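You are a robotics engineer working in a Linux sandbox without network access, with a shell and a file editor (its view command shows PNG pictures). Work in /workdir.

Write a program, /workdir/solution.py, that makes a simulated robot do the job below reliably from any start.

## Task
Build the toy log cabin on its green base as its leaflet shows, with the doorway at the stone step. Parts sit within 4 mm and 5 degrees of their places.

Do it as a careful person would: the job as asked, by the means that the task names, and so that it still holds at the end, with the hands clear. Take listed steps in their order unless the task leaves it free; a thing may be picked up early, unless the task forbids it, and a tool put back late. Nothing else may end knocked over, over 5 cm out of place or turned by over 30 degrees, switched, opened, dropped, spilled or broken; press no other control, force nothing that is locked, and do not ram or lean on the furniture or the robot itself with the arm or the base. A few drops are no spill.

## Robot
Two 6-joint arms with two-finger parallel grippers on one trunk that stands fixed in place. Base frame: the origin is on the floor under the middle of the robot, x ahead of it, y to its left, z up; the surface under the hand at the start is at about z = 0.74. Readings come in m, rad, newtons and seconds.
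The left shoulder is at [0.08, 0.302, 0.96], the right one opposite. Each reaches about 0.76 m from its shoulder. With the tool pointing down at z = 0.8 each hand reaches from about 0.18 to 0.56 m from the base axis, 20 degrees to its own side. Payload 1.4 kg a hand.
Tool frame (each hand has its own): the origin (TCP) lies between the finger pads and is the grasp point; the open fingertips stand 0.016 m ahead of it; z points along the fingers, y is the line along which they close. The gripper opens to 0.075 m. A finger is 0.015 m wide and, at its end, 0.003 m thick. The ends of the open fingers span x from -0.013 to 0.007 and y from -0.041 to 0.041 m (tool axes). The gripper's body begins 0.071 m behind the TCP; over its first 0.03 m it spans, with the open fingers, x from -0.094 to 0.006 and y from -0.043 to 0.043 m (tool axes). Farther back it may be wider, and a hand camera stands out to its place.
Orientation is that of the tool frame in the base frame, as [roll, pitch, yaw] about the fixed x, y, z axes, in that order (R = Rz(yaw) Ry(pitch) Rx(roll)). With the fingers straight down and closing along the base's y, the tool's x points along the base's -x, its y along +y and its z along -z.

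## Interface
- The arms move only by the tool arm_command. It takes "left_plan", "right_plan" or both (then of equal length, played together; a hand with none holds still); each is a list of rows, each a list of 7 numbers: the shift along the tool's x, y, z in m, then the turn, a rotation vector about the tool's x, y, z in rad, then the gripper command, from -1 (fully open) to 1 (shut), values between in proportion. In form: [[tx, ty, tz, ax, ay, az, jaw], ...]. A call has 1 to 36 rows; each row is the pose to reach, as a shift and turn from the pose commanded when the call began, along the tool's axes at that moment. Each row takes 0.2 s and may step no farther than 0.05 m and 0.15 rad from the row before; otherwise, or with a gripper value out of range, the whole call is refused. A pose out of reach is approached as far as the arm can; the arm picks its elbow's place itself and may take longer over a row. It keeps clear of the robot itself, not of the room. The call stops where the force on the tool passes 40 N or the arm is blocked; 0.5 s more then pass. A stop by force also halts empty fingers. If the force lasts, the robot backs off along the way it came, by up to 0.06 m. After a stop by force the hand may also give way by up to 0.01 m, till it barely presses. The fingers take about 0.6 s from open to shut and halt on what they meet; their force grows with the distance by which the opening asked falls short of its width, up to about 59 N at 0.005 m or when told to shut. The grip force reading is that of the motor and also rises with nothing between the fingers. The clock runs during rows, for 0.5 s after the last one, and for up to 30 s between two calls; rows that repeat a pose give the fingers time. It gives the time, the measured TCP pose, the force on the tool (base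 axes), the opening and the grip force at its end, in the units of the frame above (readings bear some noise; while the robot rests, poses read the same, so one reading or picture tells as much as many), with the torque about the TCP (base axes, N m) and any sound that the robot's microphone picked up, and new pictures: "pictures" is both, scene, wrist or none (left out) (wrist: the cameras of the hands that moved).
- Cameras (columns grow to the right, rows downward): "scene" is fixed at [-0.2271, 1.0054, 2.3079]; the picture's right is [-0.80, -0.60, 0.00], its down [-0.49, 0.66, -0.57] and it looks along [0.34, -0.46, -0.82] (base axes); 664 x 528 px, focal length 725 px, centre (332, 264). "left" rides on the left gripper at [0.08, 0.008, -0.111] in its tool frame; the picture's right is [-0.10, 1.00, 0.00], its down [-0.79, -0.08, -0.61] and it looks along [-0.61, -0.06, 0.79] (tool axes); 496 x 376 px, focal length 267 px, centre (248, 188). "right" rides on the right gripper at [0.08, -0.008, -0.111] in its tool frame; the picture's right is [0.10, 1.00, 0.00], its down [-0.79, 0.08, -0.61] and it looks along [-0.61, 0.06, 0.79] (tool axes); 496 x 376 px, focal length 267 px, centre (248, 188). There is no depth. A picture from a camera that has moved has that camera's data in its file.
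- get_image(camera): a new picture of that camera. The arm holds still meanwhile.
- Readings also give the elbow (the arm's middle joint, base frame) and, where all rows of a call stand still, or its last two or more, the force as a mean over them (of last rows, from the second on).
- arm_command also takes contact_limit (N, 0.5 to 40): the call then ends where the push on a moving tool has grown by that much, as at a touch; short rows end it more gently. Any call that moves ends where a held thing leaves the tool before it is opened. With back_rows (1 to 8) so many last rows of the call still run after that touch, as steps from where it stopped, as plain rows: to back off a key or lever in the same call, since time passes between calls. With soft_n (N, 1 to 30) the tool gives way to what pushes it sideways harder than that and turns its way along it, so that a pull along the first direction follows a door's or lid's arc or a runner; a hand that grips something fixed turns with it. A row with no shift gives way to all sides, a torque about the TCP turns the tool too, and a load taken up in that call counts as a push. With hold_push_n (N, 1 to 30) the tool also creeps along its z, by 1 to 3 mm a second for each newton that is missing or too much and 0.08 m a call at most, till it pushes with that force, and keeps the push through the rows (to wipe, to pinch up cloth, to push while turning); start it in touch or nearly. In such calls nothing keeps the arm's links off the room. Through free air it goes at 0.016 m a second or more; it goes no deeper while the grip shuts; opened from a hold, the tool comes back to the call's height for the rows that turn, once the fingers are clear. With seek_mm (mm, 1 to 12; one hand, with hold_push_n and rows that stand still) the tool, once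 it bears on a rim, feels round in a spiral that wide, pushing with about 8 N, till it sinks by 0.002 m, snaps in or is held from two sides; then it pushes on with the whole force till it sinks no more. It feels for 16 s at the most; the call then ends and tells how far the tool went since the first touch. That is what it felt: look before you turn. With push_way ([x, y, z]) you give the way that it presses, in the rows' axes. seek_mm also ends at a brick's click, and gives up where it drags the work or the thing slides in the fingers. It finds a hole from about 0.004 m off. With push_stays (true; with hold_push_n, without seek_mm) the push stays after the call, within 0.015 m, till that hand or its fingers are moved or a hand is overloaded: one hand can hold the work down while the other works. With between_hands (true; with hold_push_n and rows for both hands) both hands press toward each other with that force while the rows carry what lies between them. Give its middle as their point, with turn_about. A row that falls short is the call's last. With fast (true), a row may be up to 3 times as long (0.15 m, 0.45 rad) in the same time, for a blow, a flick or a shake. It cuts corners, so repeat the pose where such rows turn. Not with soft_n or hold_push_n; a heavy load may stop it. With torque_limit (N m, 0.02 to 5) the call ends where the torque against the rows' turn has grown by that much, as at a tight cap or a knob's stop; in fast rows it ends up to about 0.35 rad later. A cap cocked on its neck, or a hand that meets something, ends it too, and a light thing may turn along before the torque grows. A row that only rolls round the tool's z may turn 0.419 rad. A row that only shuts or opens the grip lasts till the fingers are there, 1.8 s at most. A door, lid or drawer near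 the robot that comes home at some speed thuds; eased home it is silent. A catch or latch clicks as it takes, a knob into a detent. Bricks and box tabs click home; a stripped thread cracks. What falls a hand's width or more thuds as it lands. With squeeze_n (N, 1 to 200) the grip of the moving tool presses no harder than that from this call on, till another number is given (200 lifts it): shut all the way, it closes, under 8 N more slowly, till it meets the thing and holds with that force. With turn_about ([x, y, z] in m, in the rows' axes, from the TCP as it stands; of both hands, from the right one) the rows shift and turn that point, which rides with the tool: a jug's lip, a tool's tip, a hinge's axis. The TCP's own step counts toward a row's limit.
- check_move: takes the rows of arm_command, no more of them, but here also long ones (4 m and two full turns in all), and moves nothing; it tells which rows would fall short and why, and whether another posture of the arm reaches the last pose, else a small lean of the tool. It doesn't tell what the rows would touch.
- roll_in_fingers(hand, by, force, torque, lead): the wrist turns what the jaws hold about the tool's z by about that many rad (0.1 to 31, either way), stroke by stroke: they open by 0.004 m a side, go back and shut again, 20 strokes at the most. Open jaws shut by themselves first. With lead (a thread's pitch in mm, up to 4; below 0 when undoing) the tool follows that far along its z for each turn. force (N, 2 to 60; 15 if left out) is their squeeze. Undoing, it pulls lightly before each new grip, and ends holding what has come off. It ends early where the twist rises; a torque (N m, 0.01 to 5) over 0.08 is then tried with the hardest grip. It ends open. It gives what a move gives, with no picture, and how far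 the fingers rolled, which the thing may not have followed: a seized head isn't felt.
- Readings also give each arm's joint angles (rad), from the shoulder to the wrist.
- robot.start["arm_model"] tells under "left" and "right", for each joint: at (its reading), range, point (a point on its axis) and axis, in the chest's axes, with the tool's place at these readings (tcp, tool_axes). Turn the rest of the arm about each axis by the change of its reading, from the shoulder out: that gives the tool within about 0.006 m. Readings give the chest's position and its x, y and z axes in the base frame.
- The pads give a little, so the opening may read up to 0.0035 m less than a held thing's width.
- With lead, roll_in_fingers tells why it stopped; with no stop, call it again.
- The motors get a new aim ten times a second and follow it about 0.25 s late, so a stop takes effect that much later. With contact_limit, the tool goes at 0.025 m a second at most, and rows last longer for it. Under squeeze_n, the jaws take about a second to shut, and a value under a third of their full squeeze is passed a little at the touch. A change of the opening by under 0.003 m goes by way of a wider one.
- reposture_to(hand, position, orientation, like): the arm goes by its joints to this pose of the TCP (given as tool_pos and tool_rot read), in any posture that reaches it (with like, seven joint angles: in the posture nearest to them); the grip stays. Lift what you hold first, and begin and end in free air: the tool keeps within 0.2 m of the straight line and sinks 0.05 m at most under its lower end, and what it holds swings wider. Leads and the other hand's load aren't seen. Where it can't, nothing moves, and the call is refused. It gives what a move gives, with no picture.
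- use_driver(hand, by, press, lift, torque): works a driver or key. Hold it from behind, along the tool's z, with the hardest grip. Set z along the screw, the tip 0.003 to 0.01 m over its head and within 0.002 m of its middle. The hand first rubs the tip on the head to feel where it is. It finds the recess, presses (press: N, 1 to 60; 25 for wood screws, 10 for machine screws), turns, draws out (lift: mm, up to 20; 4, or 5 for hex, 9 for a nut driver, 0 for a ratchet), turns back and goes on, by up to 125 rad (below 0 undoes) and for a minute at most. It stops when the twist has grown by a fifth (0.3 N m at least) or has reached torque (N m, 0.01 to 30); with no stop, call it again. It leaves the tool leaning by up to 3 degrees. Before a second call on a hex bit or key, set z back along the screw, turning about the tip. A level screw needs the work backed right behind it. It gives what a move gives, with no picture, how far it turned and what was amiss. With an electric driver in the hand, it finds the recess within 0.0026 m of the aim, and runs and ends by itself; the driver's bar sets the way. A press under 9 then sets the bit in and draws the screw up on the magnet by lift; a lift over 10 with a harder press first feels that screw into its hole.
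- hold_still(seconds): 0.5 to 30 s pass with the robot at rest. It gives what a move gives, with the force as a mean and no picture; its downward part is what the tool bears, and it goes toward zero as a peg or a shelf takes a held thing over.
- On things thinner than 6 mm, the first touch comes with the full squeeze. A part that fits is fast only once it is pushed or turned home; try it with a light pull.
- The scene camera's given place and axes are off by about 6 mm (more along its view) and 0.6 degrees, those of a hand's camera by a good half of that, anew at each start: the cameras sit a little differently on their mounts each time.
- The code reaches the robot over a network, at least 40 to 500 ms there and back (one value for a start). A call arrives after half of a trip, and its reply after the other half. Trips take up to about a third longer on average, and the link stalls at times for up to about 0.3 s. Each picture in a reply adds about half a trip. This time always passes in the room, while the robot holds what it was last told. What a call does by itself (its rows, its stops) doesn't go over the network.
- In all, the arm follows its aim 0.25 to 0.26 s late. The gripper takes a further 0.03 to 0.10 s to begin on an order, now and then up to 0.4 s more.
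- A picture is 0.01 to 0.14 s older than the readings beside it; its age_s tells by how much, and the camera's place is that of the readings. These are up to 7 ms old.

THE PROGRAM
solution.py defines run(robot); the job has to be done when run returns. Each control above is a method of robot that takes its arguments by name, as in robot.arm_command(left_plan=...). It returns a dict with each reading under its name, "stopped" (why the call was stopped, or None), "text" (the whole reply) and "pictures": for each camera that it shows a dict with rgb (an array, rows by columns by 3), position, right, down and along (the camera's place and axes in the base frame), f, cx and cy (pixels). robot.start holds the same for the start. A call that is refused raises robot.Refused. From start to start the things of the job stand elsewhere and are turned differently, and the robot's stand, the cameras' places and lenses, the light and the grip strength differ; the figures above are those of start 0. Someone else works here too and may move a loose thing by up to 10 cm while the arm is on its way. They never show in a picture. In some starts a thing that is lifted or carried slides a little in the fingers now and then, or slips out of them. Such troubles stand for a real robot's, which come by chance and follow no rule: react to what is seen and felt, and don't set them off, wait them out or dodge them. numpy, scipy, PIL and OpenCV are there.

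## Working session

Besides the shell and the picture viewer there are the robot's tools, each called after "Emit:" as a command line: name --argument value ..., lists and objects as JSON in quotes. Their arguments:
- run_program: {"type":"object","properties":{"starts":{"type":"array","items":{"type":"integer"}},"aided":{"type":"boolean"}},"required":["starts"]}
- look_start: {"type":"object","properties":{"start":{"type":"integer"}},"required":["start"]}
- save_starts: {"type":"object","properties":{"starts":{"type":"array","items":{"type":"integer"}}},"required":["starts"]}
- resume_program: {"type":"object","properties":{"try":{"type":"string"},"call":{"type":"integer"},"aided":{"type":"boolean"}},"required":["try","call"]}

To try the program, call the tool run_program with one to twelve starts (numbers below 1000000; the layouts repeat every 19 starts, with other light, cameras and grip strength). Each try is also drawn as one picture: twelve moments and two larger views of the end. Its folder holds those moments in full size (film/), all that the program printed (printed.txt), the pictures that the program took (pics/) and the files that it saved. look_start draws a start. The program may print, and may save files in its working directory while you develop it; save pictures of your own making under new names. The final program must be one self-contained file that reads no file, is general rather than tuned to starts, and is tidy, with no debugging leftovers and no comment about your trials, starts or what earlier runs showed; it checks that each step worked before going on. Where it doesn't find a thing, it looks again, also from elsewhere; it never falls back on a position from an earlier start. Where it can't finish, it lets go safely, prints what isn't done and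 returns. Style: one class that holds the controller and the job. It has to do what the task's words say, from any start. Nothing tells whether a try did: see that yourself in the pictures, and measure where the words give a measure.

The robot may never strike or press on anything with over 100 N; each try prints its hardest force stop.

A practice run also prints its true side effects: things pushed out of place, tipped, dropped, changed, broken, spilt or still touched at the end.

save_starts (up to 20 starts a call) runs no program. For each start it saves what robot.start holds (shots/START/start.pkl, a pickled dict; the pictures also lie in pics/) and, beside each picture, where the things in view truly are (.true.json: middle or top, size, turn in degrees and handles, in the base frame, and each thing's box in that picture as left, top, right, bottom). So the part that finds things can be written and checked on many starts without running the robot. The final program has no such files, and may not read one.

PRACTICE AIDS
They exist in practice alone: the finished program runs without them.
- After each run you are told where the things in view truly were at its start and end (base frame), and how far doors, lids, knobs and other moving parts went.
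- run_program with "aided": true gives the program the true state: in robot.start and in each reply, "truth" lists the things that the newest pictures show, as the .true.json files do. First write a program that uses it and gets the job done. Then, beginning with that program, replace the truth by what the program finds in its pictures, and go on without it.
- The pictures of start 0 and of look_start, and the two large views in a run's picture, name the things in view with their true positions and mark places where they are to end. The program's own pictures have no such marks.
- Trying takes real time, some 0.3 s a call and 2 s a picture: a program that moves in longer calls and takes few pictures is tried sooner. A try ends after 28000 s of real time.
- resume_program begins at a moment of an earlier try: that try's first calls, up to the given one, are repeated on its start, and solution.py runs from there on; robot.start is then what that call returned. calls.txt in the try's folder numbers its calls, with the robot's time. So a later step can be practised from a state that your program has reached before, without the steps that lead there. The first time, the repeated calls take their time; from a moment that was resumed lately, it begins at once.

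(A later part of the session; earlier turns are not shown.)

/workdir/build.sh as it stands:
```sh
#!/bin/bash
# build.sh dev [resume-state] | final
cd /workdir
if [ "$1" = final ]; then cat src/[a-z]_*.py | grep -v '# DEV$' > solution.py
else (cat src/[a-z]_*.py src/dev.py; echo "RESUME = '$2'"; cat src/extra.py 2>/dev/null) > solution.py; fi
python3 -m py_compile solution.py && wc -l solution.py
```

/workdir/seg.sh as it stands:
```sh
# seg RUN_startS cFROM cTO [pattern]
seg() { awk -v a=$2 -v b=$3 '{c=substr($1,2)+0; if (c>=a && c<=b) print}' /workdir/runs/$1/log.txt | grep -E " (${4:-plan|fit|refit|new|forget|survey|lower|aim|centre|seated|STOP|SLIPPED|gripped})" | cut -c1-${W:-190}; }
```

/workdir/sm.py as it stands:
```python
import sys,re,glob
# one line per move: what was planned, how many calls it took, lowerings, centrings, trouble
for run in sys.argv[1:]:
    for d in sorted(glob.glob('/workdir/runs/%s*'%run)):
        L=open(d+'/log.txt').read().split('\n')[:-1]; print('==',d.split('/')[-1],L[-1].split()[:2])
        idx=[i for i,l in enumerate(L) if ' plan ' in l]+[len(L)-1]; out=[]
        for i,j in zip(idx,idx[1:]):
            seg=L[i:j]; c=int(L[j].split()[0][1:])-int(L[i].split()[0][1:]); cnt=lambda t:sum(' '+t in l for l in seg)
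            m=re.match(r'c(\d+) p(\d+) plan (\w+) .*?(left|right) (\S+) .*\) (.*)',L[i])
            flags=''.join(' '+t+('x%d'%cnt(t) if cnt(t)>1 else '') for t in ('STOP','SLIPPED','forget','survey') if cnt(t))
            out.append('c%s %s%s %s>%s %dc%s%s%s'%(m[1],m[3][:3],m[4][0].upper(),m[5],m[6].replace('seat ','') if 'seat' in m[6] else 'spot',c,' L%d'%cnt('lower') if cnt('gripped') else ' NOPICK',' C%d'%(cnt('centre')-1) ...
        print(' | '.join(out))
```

```bash
cd /workdir && for f in $(grep -l SLIPPED runs/*/log.txt); do echo "== $f"; grep -n -B14 SLIPPED $f | grep -E "plan|gripped|travel|drive|SLIPPED|STOP" | cut -c1-140 | tail -7; done; ls runs | tr '\n' ' '
```

```text
== runs/013_start8/log.txt
254-c54 p36 drive 2 [ 0  0  1 -1 -1  0] [-0.  -0.  -5.   3.5  1.7 -0. ] 
257-c55 p36 gripped 20.1 of 21.0
258-c56 p36 drive 6 [-1 -1 -1  1  1 -1] [ -3.8  -3.2  11.7 -17.   -4.1   0.9] 
264-c56 p37 travel 27 46
265-c57 p37 STOP stopped in row 22 (left hand): the held thing left the tool; the commanded pose is now the measured one []
266-c58 p37 drive 33 [-1  1  1 -1 -1  1] [ 384.3 -333.5 -393.6  842.4   67.  -384.4] True
267:c58 p37 SLIPPED
== runs/015_start4/log.txt
992-c286 p128 drive 23 [-1  1  1 -1 -1 -1] [-13.8   2.2   7.7  -1.5   0.8  -4.9] 
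998-c287 p129 drive 7 [ 1  1  0 -1  1  0] [-4.6  1.2  0.   4.2 -3.3  0. ] 
1000-c288 p129 drive 2 [ 1  0 -1 -1  0  0] [-3.5 -0.  -7.3  4.2 -0.   0. ] 
1003-c289 p129 gripped 17.3 of 17.8
1004-c290 p129 STOP stopped in row 5 (right hand): the held thing left the tool; the commanded pose is now the measured one []
1005-c291 p129 drive 5 [ 0 -1 -1  1  0  0] [-0.   0.7  1.4 -0.  -0.   0. ] stopped in row 5 (right hand): the held thing left the tool; the 
1006:c291 p129 SLIPPED
== runs/017_start14/log.txt
801-c220 p111 drive 2 [ 0  1  0  0 -1  1] [-0.  -0.1 -0.   0.  -0.2 -2.9] 
804-c221 p111 gripped 17.3 of 17.8
805-c222 p111 drive 6 [ 0 -1 -1  1  0  0] [  0.   -0.6   6.8 -10.2   0.    0. ] 
808-c222 p112 travel 27 28
809-c223 p112 STOP stopped in row 10 (right hand): the held thing left the tool; the commanded pose is now the measured one []
810-c224 p112 drive 40 [ 1  1  1 -1 -1 -1] [-990.1 -195.3 -674.5  850.4    1.8 2285.7] stopped in row 10 (right hand): the held thing left t
811:c224 p112 SLIPPED
002_start6 003_start10 004_start10 005_start9 006_start9 007_start13 008_start5 009_start5 010_start5 011_start5 012_start3 012_start5 013_start1 013_start3 013_start6 013_start8 014_start1 015_start0 015_start11 015_start12 015_start20 015_start22 015_start25 015_start27 015_start4 016_start27 017_start14 017_start15 017_start16 017_start17 017_start18 017_start2 017_start28 017_start29 017_start30 017_start32 017_start46 017_start7 
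```

```bash
cd /workdir && ./build.sh dev && rm -rf src_018 && cp -r src src_018
```

```text
2019 solution.py
```

Emit:
run_program --starts '[38,39,40,41,42,43,44,50,48,49,52,54]'

```text
start 38: the program ran to its end; ended at 2151 s after 1003 calls; force stops 0; side effects: none; picture: runs/018_start38/film.png
truly, at the start (base frame, m): cabin base middle [0.345, 0.111, 0.756], turned 86.0 degrees; short log middle [0.348, 0.514, 0.75], turned -112.0 degrees; short log middle [0.283, 0.512, 0.75], turned -173.0 degrees; long log middle [0.301, 0.356, 0.75], turned -87.0 degrees; medium log middle [0.315, -0.046, 0.75], turned -6.0 degrees; medium log middle [0.338, -0.116, 0.75], turned 2.0 degrees; short log middle [0.406, 0.543, 0.75], turned -103.0 degrees; short log middle [0.488, 0.508, 0.75], turned -114.0 degrees; long log middle [0.351, 0.351, 0.75], turned -91.0 degrees; medium log middle [0.358, -0.158, 0.75], turned -1.0 degrees; medium log middle [0.301, -0.239, 0.75], turned 9.0 degrees; long log middle [0.403, 0.346, 0.75], turned -95.0 degrees; long log middle [0.501, 0.353, 0.75], turned -102.0 degrees; gable middle [0.349, -0.294, 0.765], turned -98.0 degrees; roof panel middle [0.57, -0.181, 0.749], turned -129.0 degrees; gable middle [0.333, -0.392, 0.765], turned 68.0 degrees
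truly, at the end (base frame, m): cabin base middle [0.345, 0.111, 0.756], turned 86.0 degrees; medium log middle [0.331, 0.057, 0.782], turned -4.0 degrees; long log middle [0.296, 0.115, 0.772], turned 85.0 degrees; long log middle [0.295, 0.116, 0.792], turned 86.0 degrees; gable middle [0.338, 0.168, 0.837], turned 86.0 degrees; roof panel middle [0.296, 0.115, 0.847], turned 86.0 degrees; gable middle [0.33, 0.057, 0.837], turned 86.0 degrees; roof panel middle [0.373, 0.109, 0.847], turned 86.0 degrees; ridge beam middle [0.334, 0.112, 0.864], turned 86.0 degrees; chimney middle [0.335, 0.112, 0.885], turned 175.0 degrees
pictures 370 calls 1003 clock 2151.2 real 4458 parts 18

start 39: the program ran to its end; ended at 1335 s after 442 calls; force stops 0; side effects: none; picture: runs/018_start39/film.png
truly, at the start (base frame, m): cabin base middle [0.422, -0.024, 0.756], turned 161.0 degrees; short log middle [0.337, 0.471, 0.75], turned -150.0 degrees; short log middle [0.419, 0.469, 0.75], turned -144.0 degrees; long log middle [0.325, 0.287, 0.75], turned -108.0 degrees; medium log middle [0.379, -0.196, 0.75], turned -12.0 degrees; medium log middle [0.372, -0.264, 0.75], turned 5.0 degrees; short log middle [0.532, 0.359, 0.75], turned -179.0 degrees; short log middle [0.587, 0.47, 0.75], turned -140.0 degrees; long log middle [0.396, 0.2, 0.75], turned -92.0 degrees; medium log middle [0.395, -0.314, 0.75], turned 2.0 degrees; medium log middle [0.432, -0.363, 0.75], turned -5.0 degrees; long log middle [0.452, 0.2, 0.75], turned -89.0 degrees; long log middle [0.543, 0.214, 0.75], turned -83.0 degrees; gable middle [0.524, -0.495, 0.765], turned -105.0 degrees; roof panel middle [0.562, -0.256, 0.749], turned -91.0 degrees; gable middle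 [0.382, -0.517, 0.765], turned 32.0 degrees
truly, at the end (base frame, m): cabin base middle [0.422, -0.024, 0.756], turned 161.0 degrees; short log middle [0.484, -0.013, 0.772], turned -19.0 degrees; long log middle [0.406, -0.073, 0.811], turned 162.0 degrees; medium log middle [0.367, -0.017, 0.802], turned 72.0 degrees; medium log middle [0.471, -0.052, 0.782], turned 71.0 degrees; short log middle [0.379, 0.022, 0.772], turned -19.0 degrees; short log middle [0.379, 0.022, 0.792], turned 162.0 degrees; long log middle [0.406, -0.072, 0.792], turned 162.0 degrees; medium log middle [0.366, -0.017, 0.782], turned 72.0 degrees; medium log middle [0.471, -0.051, 0.802], turned 72.0 degrees; long log middle [0.432, 0.003, 0.811], turned 162.0 degrees; long log middle [0.406, -0.071, 0.772], turned -18.0 degrees; gable middle [0.367, -0.017, 0.837], turned -19.0 degrees; roof panel middle [0.431, 0.002, 0.847], turned -19.0 degrees; gable middle [0.472, -0.053, 0.837], turned 161.0 degrees; roof panel middle [0.406, -0.071, 0.847], turned -19.0 degrees
pictures 184 calls 442 clock 1334.4 real 2529 parts 18

start 40: the program ran to its end; ended at 1036 s after 381 calls; force stops 0; side effects: none; picture: runs/018_start40/film.png
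truly, at the start (base frame, m): cabin base middle [0.465, 0.015, 0.756], turned -90.0 degrees; short log middle [0.341, 0.412, 0.75], turned 56.0 degrees; short log middle [0.399, 0.526, 0.75], turned 36.0 degrees; long log middle [0.335, 0.243, 0.75], turned 86.0 degrees; medium log middle [0.386, -0.145, 0.75], turned 10.0 degrees; medium log middle [0.37, -0.213, 0.75], turned 3.0 degrees; short log middle [0.431, 0.385, 0.75], turned 27.0 degrees; short log middle [0.643, 0.354, 0.75], turned -170.0 degrees; long log middle [0.398, 0.248, 0.75], turned -87.0 degrees; medium log middle [0.366, -0.261, 0.75], turned 5.0 degrees; medium log middle [0.383, -0.312, 0.75], turned -1.0 degrees; long log middle [0.456, 0.239, 0.75], turned -86.0 degrees; long log middle [0.546, 0.278, 0.75], turned -89.0 degrees; gable middle [0.465, -0.372, 0.765], turned -82.0 degrees; roof panel middle [0.521, -0.206, 0.749], turned -103.0 degrees; gable middle [0.612, -0.434, 0.765], turned -96.0 degrees
truly, at the end (base frame, m): cabin base middle [0.465, 0.015, 0.756], turned -90.0 degrees; short log middle [0.434, 0.07, 0.772], turned 90.0 degrees; short log middle [0.436, 0.069, 0.792], turned -90.0 degrees; long log middle [0.435, 0.015, 0.811], turned -91.0 degrees; short log middle [0.434, -0.039, 0.772], turned -90.0 degrees; short log middle [0.434, -0.04, 0.792], turned 90.0 degrees; long log middle [0.515, 0.014, 0.792], turned 90.0 degrees; medium log middle [0.475, -0.04, 0.802], turned -1.0 degrees; medium log middle [0.474, -0.041, 0.782], turned -1.0 degrees; long log middle [0.515, 0.014, 0.811], turned -91.0 degrees; long log middle [0.514, 0.015, 0.772], turned -90.0 degrees; gable middle [0.476, 0.071, 0.837], turned -91.0 degrees; roof panel middle [0.514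, 0.016, 0.847], turned -91.0 degrees; gable middle [0.474, -0.04, 0.837], turned -91.0 degrees; roof panel middle [0.436, 0.017, 0.847], turned 89.0 degrees; ridge beam middle [0.475, 0.016, 0.864], turned -91.0 degrees
pictures 165 calls 381 clock 1035.5 real 2024 parts 18

start 41: the program ran to its end; ended at 1059 s after 540 calls; force stops 0; side effects: none; picture: runs/018_start41/film.png
truly, at the start (base frame, m): cabin base middle [0.447, -0.019, 0.756], turned -97.0 degrees; short log middle [0.384, 0.445, 0.75], turned 72.0 degrees; short log middle [0.315, 0.369, 0.75], turned -63.0 degrees; long log middle [0.341, 0.229, 0.75], turned -89.0 degrees; medium log middle [0.401, -0.197, 0.75], turned 6.0 degrees; medium log middle [0.365, -0.255, 0.75], turned 4.0 degrees; short log middle [0.579, 0.448, 0.75], turned 108.0 degrees; short log middle [0.603, 0.346, 0.75], turned 134.0 degrees; long log middle [0.395, 0.216, 0.75], turned -98.0 degrees; medium log middle [0.415, -0.309, 0.75], turned 8.0 degrees; medium log middle [0.386, -0.367, 0.75], turned 10.0 degrees; long log middle [0.451, 0.241, 0.75], turned -83.0 degrees; long log middle [0.565, 0.257, 0.75], turned -26.0 degrees; gable middle [0.371, -0.432, 0.765], turned -78.0 degrees; roof panel middle [0.63, -0.432, 0.749], turned -71.0 degrees; gable middle [0.354, -0.55, 0.765], turned 26.0 degrees
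truly, at the end (base frame, m): cabin base middle [0.447, -0.019, 0.756], turned -97.0 degrees; short log middle [0.424, 0.04, 0.772], turned 83.0 degrees; short log middle [0.411, -0.07, 0.772], turned -97.0 degrees; long log middle [0.498, -0.027, 0.792], turned -97.0 degrees; medium log middle [0.464, 0.034, 0.782], turned -8.0 degrees; medium log middle [0.451, -0.076, 0.802], turned -8.0 degrees; short log middle [0.425, 0.039, 0.792], turned 82.0 degrees; short log middle [0.411, -0.071, 0.792], turned 82.0 degrees; long log middle [0.305, 0.02, 0.75], turned 86.0 degrees; medium log middle [0.45, -0.076, 0.782], turned -7.0 degrees; medium log middle [0.465, 0.032, 0.802], turned -8.0 degrees; long log middle [0.497, -0.026, 0.772], turned -97.0 degrees; long log middle [0.565, 0.257, 0.75], turned -26.0 degrees; gable middle [0.371, -0.432, 0.765], turned -78.0 degrees; roof panel middle [0.63, -0.432, 0.749], turned -71.0 degrees; gable middle [0.354, -0.55, 0.765], turned 26.0 degrees
Not finished: a long log could not be set down. Not in place: long log, long log, gable, gable, ridge beam, roof panel, roof panel, chimney
pictures 198 calls 539 clock 1058.5 real 1893 parts 17

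start 42: the program ran to its end; ended at 2275 s after 940 calls; force stops 0; side effects: none; picture: runs/018_start42/film.png
truly, at the start (base frame, m): cabin base middle [0.473, -0.102, 0.756], turned -83.0 degrees; short log middle [0.408, 0.301, 0.75], turned -138.0 degrees; short log middle [0.416, 0.414, 0.75], turned 112.0 degrees; long log middle [0.327, 0.195, 0.75], turned -92.0 degrees; medium log middle [0.39, -0.251, 0.75], turned 3.0 degrees; medium log middle [0.402, -0.315, 0.75], turned -2.0 degrees; short log middle [0.48, 0.271, 0.75], turned 116.0 degrees; short log middle [0.642, 0.341, 0.75], turned 100.0 degrees; long log middle [0.4, 0.129, 0.75], turned -80.0 degrees; medium log middle [0.396, -0.364, 0.75], turned -4.0 degrees; medium log middle [0.388, -0.41, 0.75], turned -3.0 degrees; long log middle [0.469, 0.121, 0.75], turned -96.0 degrees; long log middle [0.558, 0.167, 0.75], turned 89.0 degrees; gable middle [0.376, -0.47, 0.765], turned 83.0 degrees; roof panel middle [0.535, -0.325, 0.749], turned -87.0 degrees; gable middle [0.447, -0.575, 0.765], turned -109.0 degrees
truly, at the end (base frame, m): cabin base middle [0.544, -0.083, 0.756], turned -84.0 degrees; short log middle [0.518, -0.14, 0.792], turned -85.0 degrees; short log middle [0.508, -0.032, 0.772], turned 96.0 degrees; long log middle [0.593, -0.077, 0.811], turned -84.0 degrees; medium log middle [0.559, -0.136, 0.782], turned 5.0 degrees; medium log middle [0.548, -0.027, 0.782], turned 5.0 degrees; short log middle [0.519, -0.141, 0.772], turned -84.0 degrees; short log middle [0.508, -0.031, 0.792], turned 97.0 degrees; long log middle [0.593, -0.078, 0.772], turned 96.0 degrees; medium log middle [0.559, -0.136, 0.802], turned 5.0 degrees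; medium log middle [0.547, -0.027, 0.802], turned 6.0 degrees; long log middle [0.593, -0.078, 0.792], turned -85.0 degrees; long log middle [0.514, -0.085, 0.811], turned 96.0 degrees; gable middle [0.56, -0.137, 0.837], turned -84.0 degrees; roof panel middle [0.592, -0.078, 0.847], turned -84.0 degrees; gable middle [0.547, -0.026, 0.837], turned -84.0 degrees
pictures 338 calls 940 clock 2274.7 real 3925 parts 18

start 43: the program ran to its end; ended at 1036 s after 379 calls; force stops 0; side effects: none; picture: runs/018_start43/film.png
truly, at the start (base frame, m): cabin base middle [0.399, 0.023, 0.756], turned -84.0 degrees; short log middle [0.3, 0.503, 0.75], turned -159.0 degrees; short log middle [0.422, 0.373, 0.75], turned -147.0 degrees; long log middle [0.29, 0.269, 0.75], turned -81.0 degrees; medium log middle [0.321, -0.14, 0.75], turned 8.0 degrees; medium log middle [0.332, -0.214, 0.75], turned 0.0 degrees; short log middle [0.341, 0.442, 0.75], turned -34.0 degrees; short log middle [0.526, 0.419, 0.75], turned -63.0 degrees; long log middle [0.345, 0.272, 0.75], turned -93.0 degrees; medium log middle [0.334, -0.264, 0.75], turned 4.0 degrees; medium log middle [0.321, -0.316, 0.75], turned -3.0 degrees; long log middle [0.504, 0.275, 0.75], turned -92.0 degrees; long log middle [0.421, 0.24, 0.75], turned -80.0 degrees; gable middle [0.387, -0.359, 0.765], turned 89.0 degrees; roof panel middle [0.465, -0.224, 0.749], turned -84.0 degrees; gable middle [0.308, -0.479, 0.765], turned -33.0 degrees
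truly, at the end (base frame, m): cabin base middle [0.399, 0.023, 0.756], turned -84.0 degrees; short log middle [0.364, 0.075, 0.772], turned 96.0 degrees; long log middle [0.37, 0.021, 0.811], turned 96.0 degrees; medium log middle [0.415, -0.031, 0.782], turned 6.0 degrees; medium log middle [0.404, 0.078, 0.782], turned 6.0 degrees; short log middle [0.375, -0.034, 0.772], turned -84.0 degrees; long log middle [0.449, 0.028, 0.792], turned 96.0 degrees; medium log middle [0.415, -0.031, 0.802], turned 5.0 degrees; medium log middle [0.404, 0.079, 0.802], turned 5.0 degrees; long log middle [0.449, 0.028, 0.772], turned 96.0 degrees; long log middle [0.45, 0.027, 0.811], turned 96.0 degrees; gable middle [0.415, -0.031, 0.837], turned 96.0 degrees; roof panel middle [0.448, 0.027, 0.847], turned -84.0 degrees; gable middle [0.404, 0.079, 0.837], turned 96.0 degrees; roof panel middle [0.371, 0.021, 0.847], turned -84.0 degrees; ridge beam middle [0.409, 0.024, 0.864], turned 96.0 degrees
pictures 167 calls 379 clock 1035.7 real 2040 parts 18

start 44: the program ran to its end; ended at 2953 s after 1338 calls; force stops 0; side effects: none; picture: runs/018_start44/film.png
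truly, at the start (base frame, m): cabin base middle [0.514, -0.03, 0.756], turned 106.0 degrees; short log middle [0.398, 0.397, 0.75], turned 64.0 degrees; short log middle [0.362, 0.293, 0.75], turned -71.0 degrees; long log middle [0.335, 0.068, 0.75], turned -93.0 degrees; medium log middle [0.439, -0.196, 0.75], turned -3.0 degrees; medium log middle [0.433, -0.258, 0.75], turned 0.0 degrees; short log middle [0.463, 0.392, 0.75], turned -61.0 degrees; short log middle [0.624, 0.402, 0.75], turned -79.0 degrees; long log middle [0.416, 0.202, 0.75], turned 95.0 degrees; medium log middle [0.402, -0.296, 0.75], turned 1.0 degrees; medium log middle [0.426, -0.378, 0.75], turned 10.0 degrees; long log middle [0.483, 0.199, 0.75], turned -87.0 degrees; long log middle [0.567, 0.238, 0.75], turned -100.0 degrees; gable middle [0.459, -0.55, 0.765], turned -58.0 degrees; roof panel middle [0.562, -0.292, 0.749], turned -93.0 degrees; gable middle [0.531, -0.465, 0.765], turned -86.0 degrees
truly, at the end (base frame, m): cabin base middle [0.514, -0.03, 0.756], turned 106.0 degrees; short log middle [0.527, 0.031, 0.772], turned 105.0 degrees; short log middle [0.557, -0.076, 0.772], turned -75.0 degrees; long log middle [0.465, -0.044, 0.772], turned -74.0 degrees; medium log middle [0.518, -0.087, 0.782], turned 15.0 degrees; medium log middle [0.491, 0.019, 0.802], turned 15.0 degrees; short log middle [0.557, -0.077, 0.792], turned -75.0 degrees; short log middle [0.529, 0.03, 0.792], turned -75.0 degrees; long log middle [0.466, -0.044, 0.792], turned 104.0 degrees; medium log middle [0.518, -0.088, 0.802], turned 15.0 degrees; medium log middle [0.49, 0.02, 0.782], turned 15.0 degrees; long log middle [0.543, -0.025, 0.811], turned -76.0 degrees; long log middle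 [0.465, -0.044, 0.811], turned 104.0 degrees; gable middle [0.491, 0.019, 0.837], turned -77.0 degrees; roof panel middle [0.541, -0.025, 0.847], turned -76.0 degrees; gable middle [0.517, -0.089, 0.837], turned -76.0 degrees
pictures 440 calls 1338 clock 2952.8 real 5417 parts 18

start 50: the program ran to its end; ended at 1686 s after 803 calls; force stops 0; side effects: none; picture: runs/018_start50/film.png
truly, at the start (base frame, m): cabin base middle [0.434, 0.026, 0.756], turned 84.0 degrees; short log middle [0.328, 0.475, 0.75], turned -141.0 degrees; short log middle [0.371, 0.402, 0.75], turned -174.0 degrees; long log middle [0.311, 0.298, 0.75], turned 93.0 degrees; medium log middle [0.364, -0.141, 0.75], turned 11.0 degrees; medium log middle [0.437, -0.209, 0.75], turned -8.0 degrees; short log middle [0.444, 0.394, 0.75], turned -32.0 degrees; short log middle [0.598, 0.378, 0.75], turned -105.0 degrees; long log middle [0.412, 0.246, 0.75], turned -89.0 degrees; medium log middle [0.405, -0.259, 0.75], turned 3.0 degrees; medium log middle [0.38, -0.31, 0.75], turned -3.0 degrees; long log middle [0.455, 0.266, 0.75], turned -89.0 degrees; long log middle [0.626, 0.22, 0.75], turned -80.0 degrees; gable middle [0.414, -0.365, 0.765], turned -95.0 degrees; roof panel middle [0.617, -0.082, 0.749], turned -69.0 degrees; gable middle [0.425, -0.496, 0.765], turned 127.0 degrees
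truly, at the end (base frame, m): cabin base middle [0.434, 0.026, 0.756], turned 84.0 degrees; short log middle [0.471, 0.077, 0.792], turned 84.0 degrees; short log middle [0.458, -0.032, 0.772], turned 83.0 degrees; long log middle [0.466, 0.022, 0.811], turned -96.0 degrees; medium log middle [0.43, 0.081, 0.782], turned -6.0 degrees; short log middle [0.458, -0.032, 0.792], turned -96.0 degrees; long log middle [0.384, 0.031, 0.772], turned 84.0 degrees; medium log middle [0.418, -0.027, 0.782], turned -6.0 degrees; medium log middle [0.419, -0.028, 0.802], turned -6.0 degrees; long log middle [0.385, 0.031, 0.792], turned 83.0 degrees; gable middle [0.432, 0.082, 0.837], turned -96.0 degrees; roof panel middle [0.464, 0.023, 0.847], turned -96.0 degrees; gable middle [0.419, -0.028, 0.837], turned 84.0 degrees; roof panel middle [0.387, 0.031, 0.847], turned -96.0 degrees; ridge beam middle [0.426, 0.028, 0.864], turned -96.0 degrees; chimney middle [0.425, 0.028, 0.885], turned 173.0 degrees
pictures 273 calls 803 clock 1686.2 real 3545 parts 18

start 48: the program ran to its end; ended at 1201 s after 458 calls; force stops 0; side effects: none; picture: runs/018_start48/film.png
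truly, at the start (base frame, m): cabin base middle [0.353, 0.113, 0.756], turned -91.0 degrees; short log middle [0.214, 0.55, 0.75], turned -84.0 degrees; short log middle [0.358, 0.501, 0.75], turned -91.0 degrees; long log middle [0.229, 0.323, 0.75], turned -80.0 degrees; medium log middle [0.302, -0.042, 0.75], turned 9.0 degrees; medium log middle [0.289, -0.113, 0.75], turned -2.0 degrees; short log middle [0.321, 0.59, 0.75], turned 157.0 degrees; short log middle [0.471, 0.587, 0.75], turned -155.0 degrees; long log middle [0.3, 0.372, 0.75], turned -91.0 degrees; medium log middle [0.296, -0.169, 0.75], turned 4.0 degrees; medium log middle [0.283, -0.212, 0.75], turned -1.0 degrees; long log middle [0.34, 0.336, 0.75], turned -91.0 degrees; long log middle [0.4, 0.355, 0.75], turned -86.0 degrees; gable middle [0.266, -0.264, 0.765], turned -103.0 degrees; roof panel middle [0.447, -0.106, 0.749], turned -94.0 degrees; gable middle [0.502, -0.317, 0.765], turned -68.0 degrees
truly, at the end (base frame, m): cabin base middle [0.354, 0.113, 0.756], turned -91.0 degrees; short log middle [0.325, 0.168, 0.772], turned -91.0 degrees; long log middle [0.322, 0.113, 0.811], turned -92.0 degrees; medium log middle [0.364, 0.167, 0.782], turned -2.0 degrees; medium log middle [0.364, 0.167, 0.802], turned -2.0 degrees; short log middle [0.324, 0.168, 0.792], turned -91.0 degrees; medium log middle [0.362, 0.058, 0.782], turned -2.0 degrees; gable middle [0.364, 0.168, 0.837], turned 88.0 degrees; roof panel middle [0.401, 0.111, 0.847], turned -92.0 degrees; gable middle [0.361, 0.058, 0.837], turned -92.0 degrees; roof panel middle [0.324, 0.114, 0.847], turned 88.0 degrees; ridge beam middle [0.363, 0.114, 0.864], turned -92.0 degrees; chimney middle [0.363,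 0.114, 0.885], turned -1.0 degrees
pictures 189 calls 458 clock 1201.0 real 2192 parts 18

start 49: the program ran to its end; ended at 2507 s after 985 calls; force stops 0; side effects: none; picture: runs/018_start49/film.png
truly, at the start (base frame, m): cabin base middle [0.49, 0.066, 0.756], turned -71.0 degrees; short log middle [0.334, 0.489, 0.75], turned 129.0 degrees; short log middle [0.458, 0.463, 0.75], turned 95.0 degrees; long log middle [0.301, 0.218, 0.75], turned -93.0 degrees; medium log middle [0.423, -0.102, 0.75], turned -3.0 degrees; medium log middle [0.381, -0.165, 0.75], turned 2.0 degrees; short log middle [0.424, 0.531, 0.75], turned -158.0 degrees; short log middle [0.518, 0.455, 0.75], turned 138.0 degrees; long log middle [0.358, 0.324, 0.75], turned -90.0 degrees; medium log middle [0.377, -0.212, 0.75], turned 1.0 degrees; medium log middle [0.38, -0.274, 0.75], turned -5.0 degrees; long log middle [0.434, 0.322, 0.75], turned -78.0 degrees; long log middle [0.507, 0.298, 0.75], turned 81.0 degrees; gable middle [0.348, -0.342, 0.765], turned 112.0 degrees; roof panel middle [0.513, -0.219, 0.749], turned -98.0 degrees; gable middle [0.642, -0.405, 0.765], turned -99.0 degrees
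truly, at the end (base frame, m): cabin base middle [0.489, 0.068, 0.756], turned -71.0 degrees; short log middle [0.444, 0.111, 0.772], turned 109.0 degrees; short log middle [0.479, 0.007, 0.772], turned 109.0 degrees; long log middle [0.537, 0.085, 0.792], turned -71.0 degrees; medium log middle [0.482, 0.125, 0.782], turned 19.0 degrees; medium log middle [0.482, 0.124, 0.802], turned 18.0 degrees; short log middle [0.444, 0.112, 0.792], turned 109.0 degrees; short log middle [0.479, 0.008, 0.792], turned 108.0 degrees; long log middle [0.537, 0.085, 0.772], turned 109.0 degrees; medium log middle [0.518, 0.02, 0.782], turned 19.0 degrees; medium log middle [0.517, 0.02, 0.802], turned 18.0 degrees; long log middle [0.462, 0.06, 0.811], turned -72.0 degrees; gable middle [0.518, 0.019, 0.837], turned 108.0 degrees; roof panel middle [0.537, 0.083, 0.847], turned -72.0 degrees; gable middle [0.484, 0.123, 0.837], turned -72.0 degrees; roof panel middle [0.464, 0.058, 0.847], turned -72.0 degrees
pictures 340 calls 985 clock 2506.8 real 4698 parts 18

start 52: the program ran to its end; ended at 1649 s after 608 calls; force stops 0; side effects: none; picture: runs/018_start52/film.png
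truly, at the start (base frame, m): cabin base middle [0.41, 0.111, 0.756], turned 17.0 degrees; short log middle [0.275, 0.543, 0.75], turned -58.0 degrees; short log middle [0.454, 0.588, 0.75], turned 164.0 degrees; long log middle [0.277, 0.346, 0.75], turned 74.0 degrees; medium log middle [0.31, -0.061, 0.75], turned -1.0 degrees; medium log middle [0.339, -0.109, 0.75], turned -3.0 degrees; short log middle [0.34, 0.543, 0.75], turned -75.0 degrees; short log middle [0.619, 0.497, 0.75], turned -64.0 degrees; long log middle [0.349, 0.39, 0.75], turned -81.0 degrees; medium log middle [0.352, -0.161, 0.75], turned 5.0 degrees; medium log middle [0.305, -0.237, 0.75], turned 21.0 degrees; long log middle [0.402, 0.35, 0.75], turned -89.0 degrees; long log middle [0.486, 0.427, 0.75], turned 76.0 degrees; gable middle [0.597, -0.347, 0.765], turned -70.0 degrees; roof panel middle [0.471, -0.161, 0.749], turned -91.0 degrees; gable middle [0.337, -0.366, 0.765], turned 170.0 degrees
truly, at the end (base frame, m): cabin base middle [0.41, 0.111, 0.756], turned 17.0 degrees; medium log middle [0.46, 0.137, 0.782], turned -73.0 degrees; long log middle [0.396, 0.158, 0.792], turned -163.0 degrees; medium log middle [0.46, 0.136, 0.802], turned 108.0 degrees; long log middle [0.395, 0.159, 0.772], turned 17.0 degrees; gable middle [0.356, 0.103, 0.837], turned 18.0 degrees; roof panel middle [0.421, 0.083, 0.847], turned 18.0 degrees; gable middle [0.462, 0.137, 0.837], turned 17.0 degrees; roof panel middle [0.396, 0.156, 0.847], turned 18.0 degrees; ridge beam middle [0.409, 0.12, 0.864], turned 18.0 degrees; chimney middle [0.41, 0.12, 0.885], turned -73.0 degrees
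pictures 259 calls 608 clock 1649.3 real 3302 parts 18

start 54: the program ran to its end; ended at 1472 s after 502 calls; force stops 0; side effects: none; picture: runs/018_start54/film.png
truly, at the start (base frame, m): cabin base middle [0.504, -0.015, 0.756], turned -4.0 degrees; short log middle [0.317, 0.291, 0.75], turned -29.0 degrees; short log middle [0.312, 0.393, 0.75], turned -143.0 degrees; long log middle [0.329, 0.16, 0.75], turned -81.0 degrees; medium log middle [0.408, -0.177, 0.75], turned 3.0 degrees; medium log middle [0.394, -0.222, 0.75], turned -4.0 degrees; short log middle [0.507, 0.375, 0.75], turned 173.0 degrees; short log middle [0.592, 0.415, 0.75], turned -178.0 degrees; long log middle [0.382, 0.262, 0.75], turned 91.0 degrees; medium log middle [0.414, -0.289, 0.75], turned -13.0 degrees; medium log middle [0.371, -0.351, 0.75], turned 10.0 degrees; long log middle [0.447, 0.212, 0.75], turned -84.0 degrees; long log middle [0.5, 0.246, 0.75], turned -83.0 degrees; gable middle [0.511, -0.561, 0.765], turned -118.0 degrees; roof panel middle [0.537, -0.257, 0.749], turned -92.0 degrees; gable middle [0.369, -0.433, 0.765], turned -92.0 degrees
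truly, at the end (base frame, m): cabin base middle [0.504, -0.015, 0.756], turned -4.0 degrees; short log middle [0.447, -0.042, 0.792], turned 176.0 degrees; short log middle [0.447, -0.041, 0.772], turned 176.0 degrees; medium log middle [0.559, -0.008, 0.782], turned 86.0 degrees; medium log middle [0.45, -0.001, 0.782], turned 86.0 degrees; short log middle [0.557, -0.048, 0.772], turned 176.0 degrees; short log middle [0.557, -0.048, 0.792], turned 176.0 degrees; medium log middle [0.56, -0.008, 0.802], turned 86.0 degrees; medium log middle [0.45, -0.002, 0.802], turned 86.0 degrees; long log middle [0.503, -0.046, 0.811], turned 177.0 degrees; gable middle [0.561, -0.008, 0.837], turned -3.0 degrees; roof panel middle [0.507, 0.033, 0.847], turned -3.0 degrees; gable middle [0.451, -0.002, 0.837], turned -3.0 degrees; roof panel middle [0.503, -0.044, 0.847], turned -3.0 degrees; ridge beam middle [0.506, -0.005, 0.864], turned -3.0 degrees; chimney middle [0.505, -0.006, 0.885], turned -5.0 degrees
pictures 219 calls 502 clock 1471.5 real 2688 parts 18
```

```bash
cd /workdir; python3 sm.py 018
```

```text
== 018_start38 ['c1003', 'p370']
c17 shoL 0.2>0 11c L1 | c28 shoL 0.2>1 16c L1 | c44 lonL 0.2>2 19c L1 | c63 medL 0.0>3 19c L1 C2 | c82 medL 0.0>4 23c L1 C2 | c105 shoL 0.0>5 12c L1 | c117 shoL 0.0>6 13c L1 | c130 lonL 0.0>7 21c L1 | c151 medR 0.6>8 28c L1 C2 | c179 medR 0.0>9 15c L1 | c194 lonL 0.0>10 13c L1 | c207 lonL 0.0>11 23c L1 C2 | c230 gabR 1.7>12 140c L9 C2 | c370 gabR 0.0>13 30c L1 C2 | c400 ridL 4.3>14 147c L12 | c547 gabL 0.0>12 23c L1 C2 | c570 ridL 2.0>14 68c L4 | c638 ridR 0.3>14 169c L13 forget survey | c807 ridL 2.0>14 37c L2 C2 | c844 ridL 2.0>14 94c L7 C2 | c938 rooL 0.3>15 16c L1 C1 | c954 rooR 0.3>16 24c L2 | c978 chiL 4.3>17 25c L2 C1
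== 018_start39 ['c442', 'p184']
c17 shoL 1.2>0 18c L1 | c35 lonL 0.3>1 17c L1 | c52 shoL 0.2>2 17c L1 | c69 medR 0.0>3 20c L1 | c89 medR 0.0>4 18c L1 | c107 shoL 1.2>5 13c L1 | c120 lonL 0.3>6 14c L1 | c134 shoL 2.5>7 17c L1 | c151 medR 0.0>8 20c L1 | c171 medR 0.0>9 17c L1 | c188 lonL 0.0>10 20c L1 C1 | c208 lonL 0.3>11 14c L1 | c222 gabR 0.0>12 23c L1 | c245 gabR 0.0>13 29c L1 C2 | c274 ridL 3.2>14 70c L3 C1 | c344 rooR 1.6>15 38c L2 C2 | c382 rooR 7.4>16 24c L1 C1 | c406 chiL 11.0>spot 15c L1 | c421 chiL 0.3>17 21c L2
== 018_start40 ['c381', 'p165']
c14 lonL 1.2>0 27c L2 | c41 shoL 0.2>1 21c L1 | c62 shoL 0.4>2 16c L1 | c78 medR 0.7>3 27c L1 C1 | c105 medR 0.0>4 22c L1 | c127 lonL 0.9>5 18c L1 C2 | c145 shoL 1.0>6 17c L1 C1 | c162 shoL 4.3>7 15c L1 | c177 medR 0.9>8 20c L1 C2 | c197 medR 0.0>9 13c L1 | c210 lonL 0.9>10 21c L1 | c231 lonL 0.0>11 15c L1 | c246 gabR 1.0>12 21c L1 C1 | c267 gabR 0.6>13 19c L1 C1 | c286 ridL 5.8>14 30c L3 C1 | c316 rooR 6.3>15 2c NOPICK | c318 rooR 6.4>15 19c L1 C1 | c337 rooR 0.9>16 20c L1 C1 | c357 chiL 1.0>17 24c L2
== 018_start41 ['c539', 'p198']
c30 lonL 1.0>0 14c L1 | c44 shoL 0.2>1 20c L1 | c64 shoL 0.4>2 18c L1 | c82 medR 0.3>3 20c L1 C1 | c102 medR 0.0>4 15c L1 C1 | c117 lonL 0.8>5 13c L1 | c130 shoL 0.3>6 16c L1 C1 | c146 shoL 0.9>7 20c L1 | c166 medR 0.3>8 19c L1 C1 | c185 medR 0.0>9 13c L1 | c198 lonL 0.9>10 341c L27 STOP forget
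== 018_start42 ['c940', 'p338']
c15 lonR 0.4>0 31c L1 forget surveyx11 | c46 lonR 3.4>0 26c L1 | c72 shoL 3.7>spot 13c L1 | c85 shoR 0.2>1 26c L2 C1 | c111 shoL 1.2>2 20c L1 C1 | c131 medR 0.2>3 86c L3 C1 | c217 medR 0.4>4 20c L1 | c237 lonR 1.7>5 49c L2 | c286 shoL 3.5>spot 14c L1 | c300 shoR 0.0>6 19c L1 C1 | c319 shoL 1.1>7 16c L1 | c335 medR 0.3>8 15c L1 | c350 medR 0.6>9 14c L1 | c364 lonR 2.3>10 25c L1 forget surveyx8 | c389 lonL 2.0>11 20c L1 | c409 gabR 0.3>12 161c L10 | c570 gabR 2.3>12 22c L1 C1 | c592 gabR 0.8>13 19c L1 | c611 ridL 8.1>spot 15c L1 | c626 ridR 1.8>14 186c L8 C2 forget surveyx13 | c812 rooR 7.0>15 48c L3 | c860 rooR 7.1>spot 11c L1 | c871 rooR 0.0>16 33c L1 C1 surveyx11 | c904 chiR 1.0>17 36c L2 C1
== 018_start43 ['c379', 'p167']
c16 lonL 0.2>0 19c L1 | c35 shoL 0.2>1 17c L1 | c52 shoL 0.2>2 16c L1 | c68 medL 0.0>3 27c L2 C1 | c95 medR 0.2>4 20c L1 | c115 lonL 0.0>5 17c L1 | c132 shoL 0.0>6 18c L1 | c150 shoL 0.0>7 24c L1 C2 | c174 medR 0.0>8 15c L1 | c189 medR 0.4>9 16c L1 | c205 lonL 0.0>10 12c L1 | c217 lonL 0.0>11 16c L1 C1 | c233 gabR 0.0>12 17c L1 C2 | c250 gabR 0.3>13 18c L1 | c268 ridL 3.0>14 31c L3 | c299 rooR 2.6>15 17c L1 | c316 rooR 0.1>16 18c L1 C2 | c334 chiL 0.3>17 45c L2
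== 018_start44 ['c1338', 'p440']
c46 shoL 5.0>0 31c L2 | c77 shoL 0.5>1 19c L1 C1 | c96 lonR 0.2>2 18c L1 | c114 medR 0.0>3 20c L1 C1 | c134 medR 0.3>4 41c L3 | c175 shoL 5.2>5 13c L1 | c188 shoL 0.6>6 77c L3 C2 | c265 lonL 0.3>7 17c L1 | c282 medR 0.3>8 21c L1 C2 | c303 medR 0.3>9 22c L1 | c325 lonL 1.1>10 20c L1 C1 | c345 lonL 0.3>11 25c L1 surveyx5 | c370 gabR 0.0>12 36c L1 C2 | c406 gabR 2.2>13 22c L1 | c428 ridR 14.6>spot 19c L1 | c447 ridR 0.5>14 32c L2 C2 | c479 rooR 4.8>15 27c L1 C2 forget | c506 rooR 1.8>16 39c L3 C2 | c545 chiL 1.9>17 4c NOPICK | c549 chiL 1.5>17 220c L5 | c769 rooR 5.1>15 41c L1 C2 | c810 chiR 0.3>17 38c L2 C2 | c848 chiR 3.9>spot 16c L1 | c864 rooR 5.0>15 35c L1 C2 | c899 rooL 0.0>16 78c L4 C2 | c977 rooR 5.5>15 214c L10 forget survey | c1191 rooR 6.8>15 86c L4 forget surveyx2 | c1277 rooL 0.0>16 32c L2 C2 | c1309 chiR 0.3>17 29c L2 C1
== 018_start48 ['c458', 'p189']
c21 lonL 0.2>0 14c L1 | c35 shoL 0.2>1 13c L1 | c48 shoL 0.2>2 16c L1 | c64 medL 0.0>3 19c L1 C2 | c83 medR 0.0>4 19c L1 | c102 lonL 0.0>5 15c L1 C1 | c117 shoL 0.8>6 18c L1 C1 | c135 shoL 2.5>7 20c L1 C1 | c155 medL 0.9>8 13c L1 C1 | c168 medR 0.9>9 17c L1 | c185 lonL 0.0>10 18c L1 | c203 lonL 0.9>11 32c L2 C2 | c235 gabR 2.4>12 28c L1 C2 | c263 gabR 0.0>13 19c L1 C1 | c282 ridL 0.0>14 112c L8 C1 | c394 rooL 0.8>15 15c L1 C1 | c409 rooR 1.0>16 20c L1 C1 | c429 chiL 0.0>17 29c L2 C1
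== 018_start49 ['c985', 'p340']
c18 lonL 0.4>0 16c L1 | c34 shoL 0.4>1 17c L1 | c51 shoL 0.2>2 14c L1 | c65 medR 0.3>3 37c L2 | c102 medL 0.3>4 21c L1 C2 | c123 lonL 0.3>5 16c L1 | c139 shoL 0.3>6 18c L1 | c157 shoL 0.0>7 19c L1 C1 | c176 medR 0.4>8 14c L1 | c190 medL 0.9>9 22c L1 | c212 lonL 0.3>10 22c L1 C2 | c234 lonL 0.0>11 21c L1 C2 | c255 gabR 0.5>12 245c L1 | c500 lonL 0.0>11 21c L1 C2 | c521 lonL 0.3>10 39c L2 C2 | c560 gabR 2.7>12 50c L3 C2 | c610 gabR 1.8>13 22c L1 C1 | c632 ridL 1.5>14 184c L14 | c816 ridL 2.2>14 33c L3 C1 | c849 rooR 7.0>spot 14c L1 | c863 rooL 3.8>15 20c L1 | c883 rooR 6.4>16 36c L3 | c919 chiL 16.2>spot 7c L0 | c926 chiL 18.2>spot 5c L0 | c931 chiL 18.0>spot 17c L1 | c948 chiL 0.3>17 37c L3 C1
== 018_start50 ['c803', 'p273']
c16 shoL 0.2>0 14c L1 | c30 shoL 0.4>1 18c L1 | c48 lonL 0.2>2 13c L1 | c61 medR 0.4>3 20c L1 | c81 medR 0.0>4 22c L1 C1 forget survey | c103 shoL 0.0>5 18c L1 | c121 shoL 0.4>6 21c L1 | c142 lonL 0.0>7 18c L1 C1 | c160 medR 0.4>8 23c L1 | c183 medR 0.0>9 14c L1 | c197 lonL 0.0>10 32c L2 | c229 lonL 1.4>11 17c L1 | c246 gabR 0.9>12 20c L1 C2 | c266 gabR 0.0>13 23c L1 C2 | c289 ridL 11.7>spot 9c L0 forget survey | c298 ridL 11.7>spot 14c L1 | c312 ridL 0.0>14 283c L12 | c595 ridL 2.0>14 121c L6 | c716 rooR 3.7>15 24c L1 C2 | c740 rooR 5.7>16 30c L2 C1 | c770 chiL 0.3>17 33c L2 C2
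== 018_start52 ['c608', 'p259']
c17 shoL 0.2>0 18c L1 | c35 lonL 0.2>1 14c L1 | c49 shoL 0.2>2 14c L1 | c63 medL 0.0>3 17c L1 C1 | c80 medL 0.0>4 18c L1 | c98 shoL 1.1>5 15c L1 | c113 lonL 0.0>6 16c L1 C2 | c129 shoL 2.5>7 15c L1 | c144 medL 0.3>8 13c L1 | c157 medR 0.1>9 27c L1 C1 forget survey | c184 lonL 0.0>10 15c L1 | c199 lonL 0.0>11 22c L1 C2 | c221 gabR 3.5>spot 13c L1 | c234 gabL 0.0>12 18c L1 C1 | c252 gabR 0.3>13 26c L1 C1 | c278 ridL 0.7>14 113c L11 | c391 ridL 2.0>14 31c L3 C1 | c422 ridR 1.0>14 26c L2 C1 | c448 rooR 0.0>15 71c L5 | c519 rooR 6.2>spot 13c L1 | c532 rooL 0.1>16 46c L3 C1 | c578 chiL 0.0>17 30c L2
== 018_start54 ['c502', 'p219']
c31 shoL 4.9>0 21c L1 forget survey | c52 lonL 0.4>1 1c NOPICK | c53 lonL 0.4>1 15c L1 | c68 shoL 0.4>2 15c L1 | c83 medR 1.7>3 16c L1 C1 | c99 medR 0.0>4 24c L1 C1 forget survey | c123 shoL 5.0>5 15c L1 C1 forget survey | c138 lonL 0.3>6 19c L1 C1 | c157 shoL 0.3>7 16c L1 | c173 medR 1.8>8 14c L1 | c187 medR 0.0>9 21c L1 forget surveyx2 | c208 lonL 1.2>10 21c L1 C2 forget survey | c229 lonL 1.0>11 20c L1 C2 | c249 gabR 6.5>12 26c L1 C2 | c275 gabR 0.1>13 18c L1 C1 | c293 ridL 1.0>14 99c L8 C1 forget survey | c392 rooR 3.8>spot 14c L1 | c406 rooL 0.0>15 17c L1 | c423 rooR 7.0>spot 14c L1 | c437 rooR 0.0>16 30c L2 C1 | c467 chiL 1.1>17 35c L2
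```

```bash
cd /workdir && . ./seg.sh; W=170 seg 018_start41 c198 c330 "plan|lower|aim|gripped|seen|refit|STOP|travel|fit" | head -120
```

```text
(no output)
```

```bash
cd /workdir && cat seg.sh; awk '{c=substr($1,2)+0} c>=198 && c<=330' runs/018_start41/log.txt | grep -E " (plan|lower|aim|gripped|refit|STOP|travel|centre) " | cut -c1-150 | head -80
```

```text
# seg RUN_startS cFROM cTO [pattern]
seg() { awk -v a=$2 -v b=$3 '{c=substr($1,2)+0; if (c>=a && c<=b) print}' /workdir/runs/$1/log.txt | grep -E " (${4:-plan|fit|refit|new|forget|survey|lower|aim|centre|seated|STOP|SLIPPED|gripped})" | cut -c1-${W:-190}; }
c198 p98 refit medium log 0.68 161.0 156.0 [ 0.  -0.1  0.2 -0.   0.1  0. ]
c198 p98 refit medium log 0.68 162.0 156.0 [ 0.  -0.   0.1 -0.  -0.  -0. ]
c198 p98 refit medium log 0.67 161.0 156.0 [-0.1 -0.   0.1  0.1 -0.2 -0.1]
c198 p98 plan long log left 0.9 [0.4, 0.227] (-12, 0, 0, -20, 0, 0) seat 10
c198 p98 travel 1 0
c199 p98 travel 1 0
c202 p99 gripped 19.7 of 21.0
c203 p100 travel 3 0
c222 p105 lower [-0.747, -0.826] [-1.1 -2.   6.9  0.8 -2.2 -0.5] 0.91
c222 p105 aim 0 [-0.747, -0.826] [0.25, 0.25]
c230 p108 lower [-0.674, -0.086] [-0.7 -0.9  5.4  3.  -0.5 -0.3] 0.93
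c230 p108 aim 0 [-0.424, 0.164] [0.75, 0.25]
c248 p112 lower [0.547, -0.524] [ 0.1 -1.2  5.3  3.6 -0.5 -0. ] 0.92
c248 p112 aim 0 [1.297, -0.274] [0.25, 1.0]
c267 p116 lower [-0.554, -0.354] [-0.9 -1.   5.2  3.6 -0.4 -0.3] 0.93
c267 p116 aim 0 [-0.304, 0.646] [0.75, 0.75]
c284 p121 lower [0.201, -0.01] [-0.1 -0.4  5.2  3.9 -0.8 -0.1] 0.98
c284 p121 aim 0 [0.951, 0.74] [0.25, -1.5]
c294 p124 lower [-0.781, 0.157] [-1.  -0.4  4.9  3.1 -0.4 -0.2] 0.91
c294 p124 aim 0 [-0.531, -1.343] [-1.25, 1.25]
c308 p128 lower [-0.116, -0.143] [-0.2 -0.8  5.1  4.5 -0.4 -0.1] 1.0
c308 p128 aim 0 [-1.366, 1.107] [1.25, -1.0]
```

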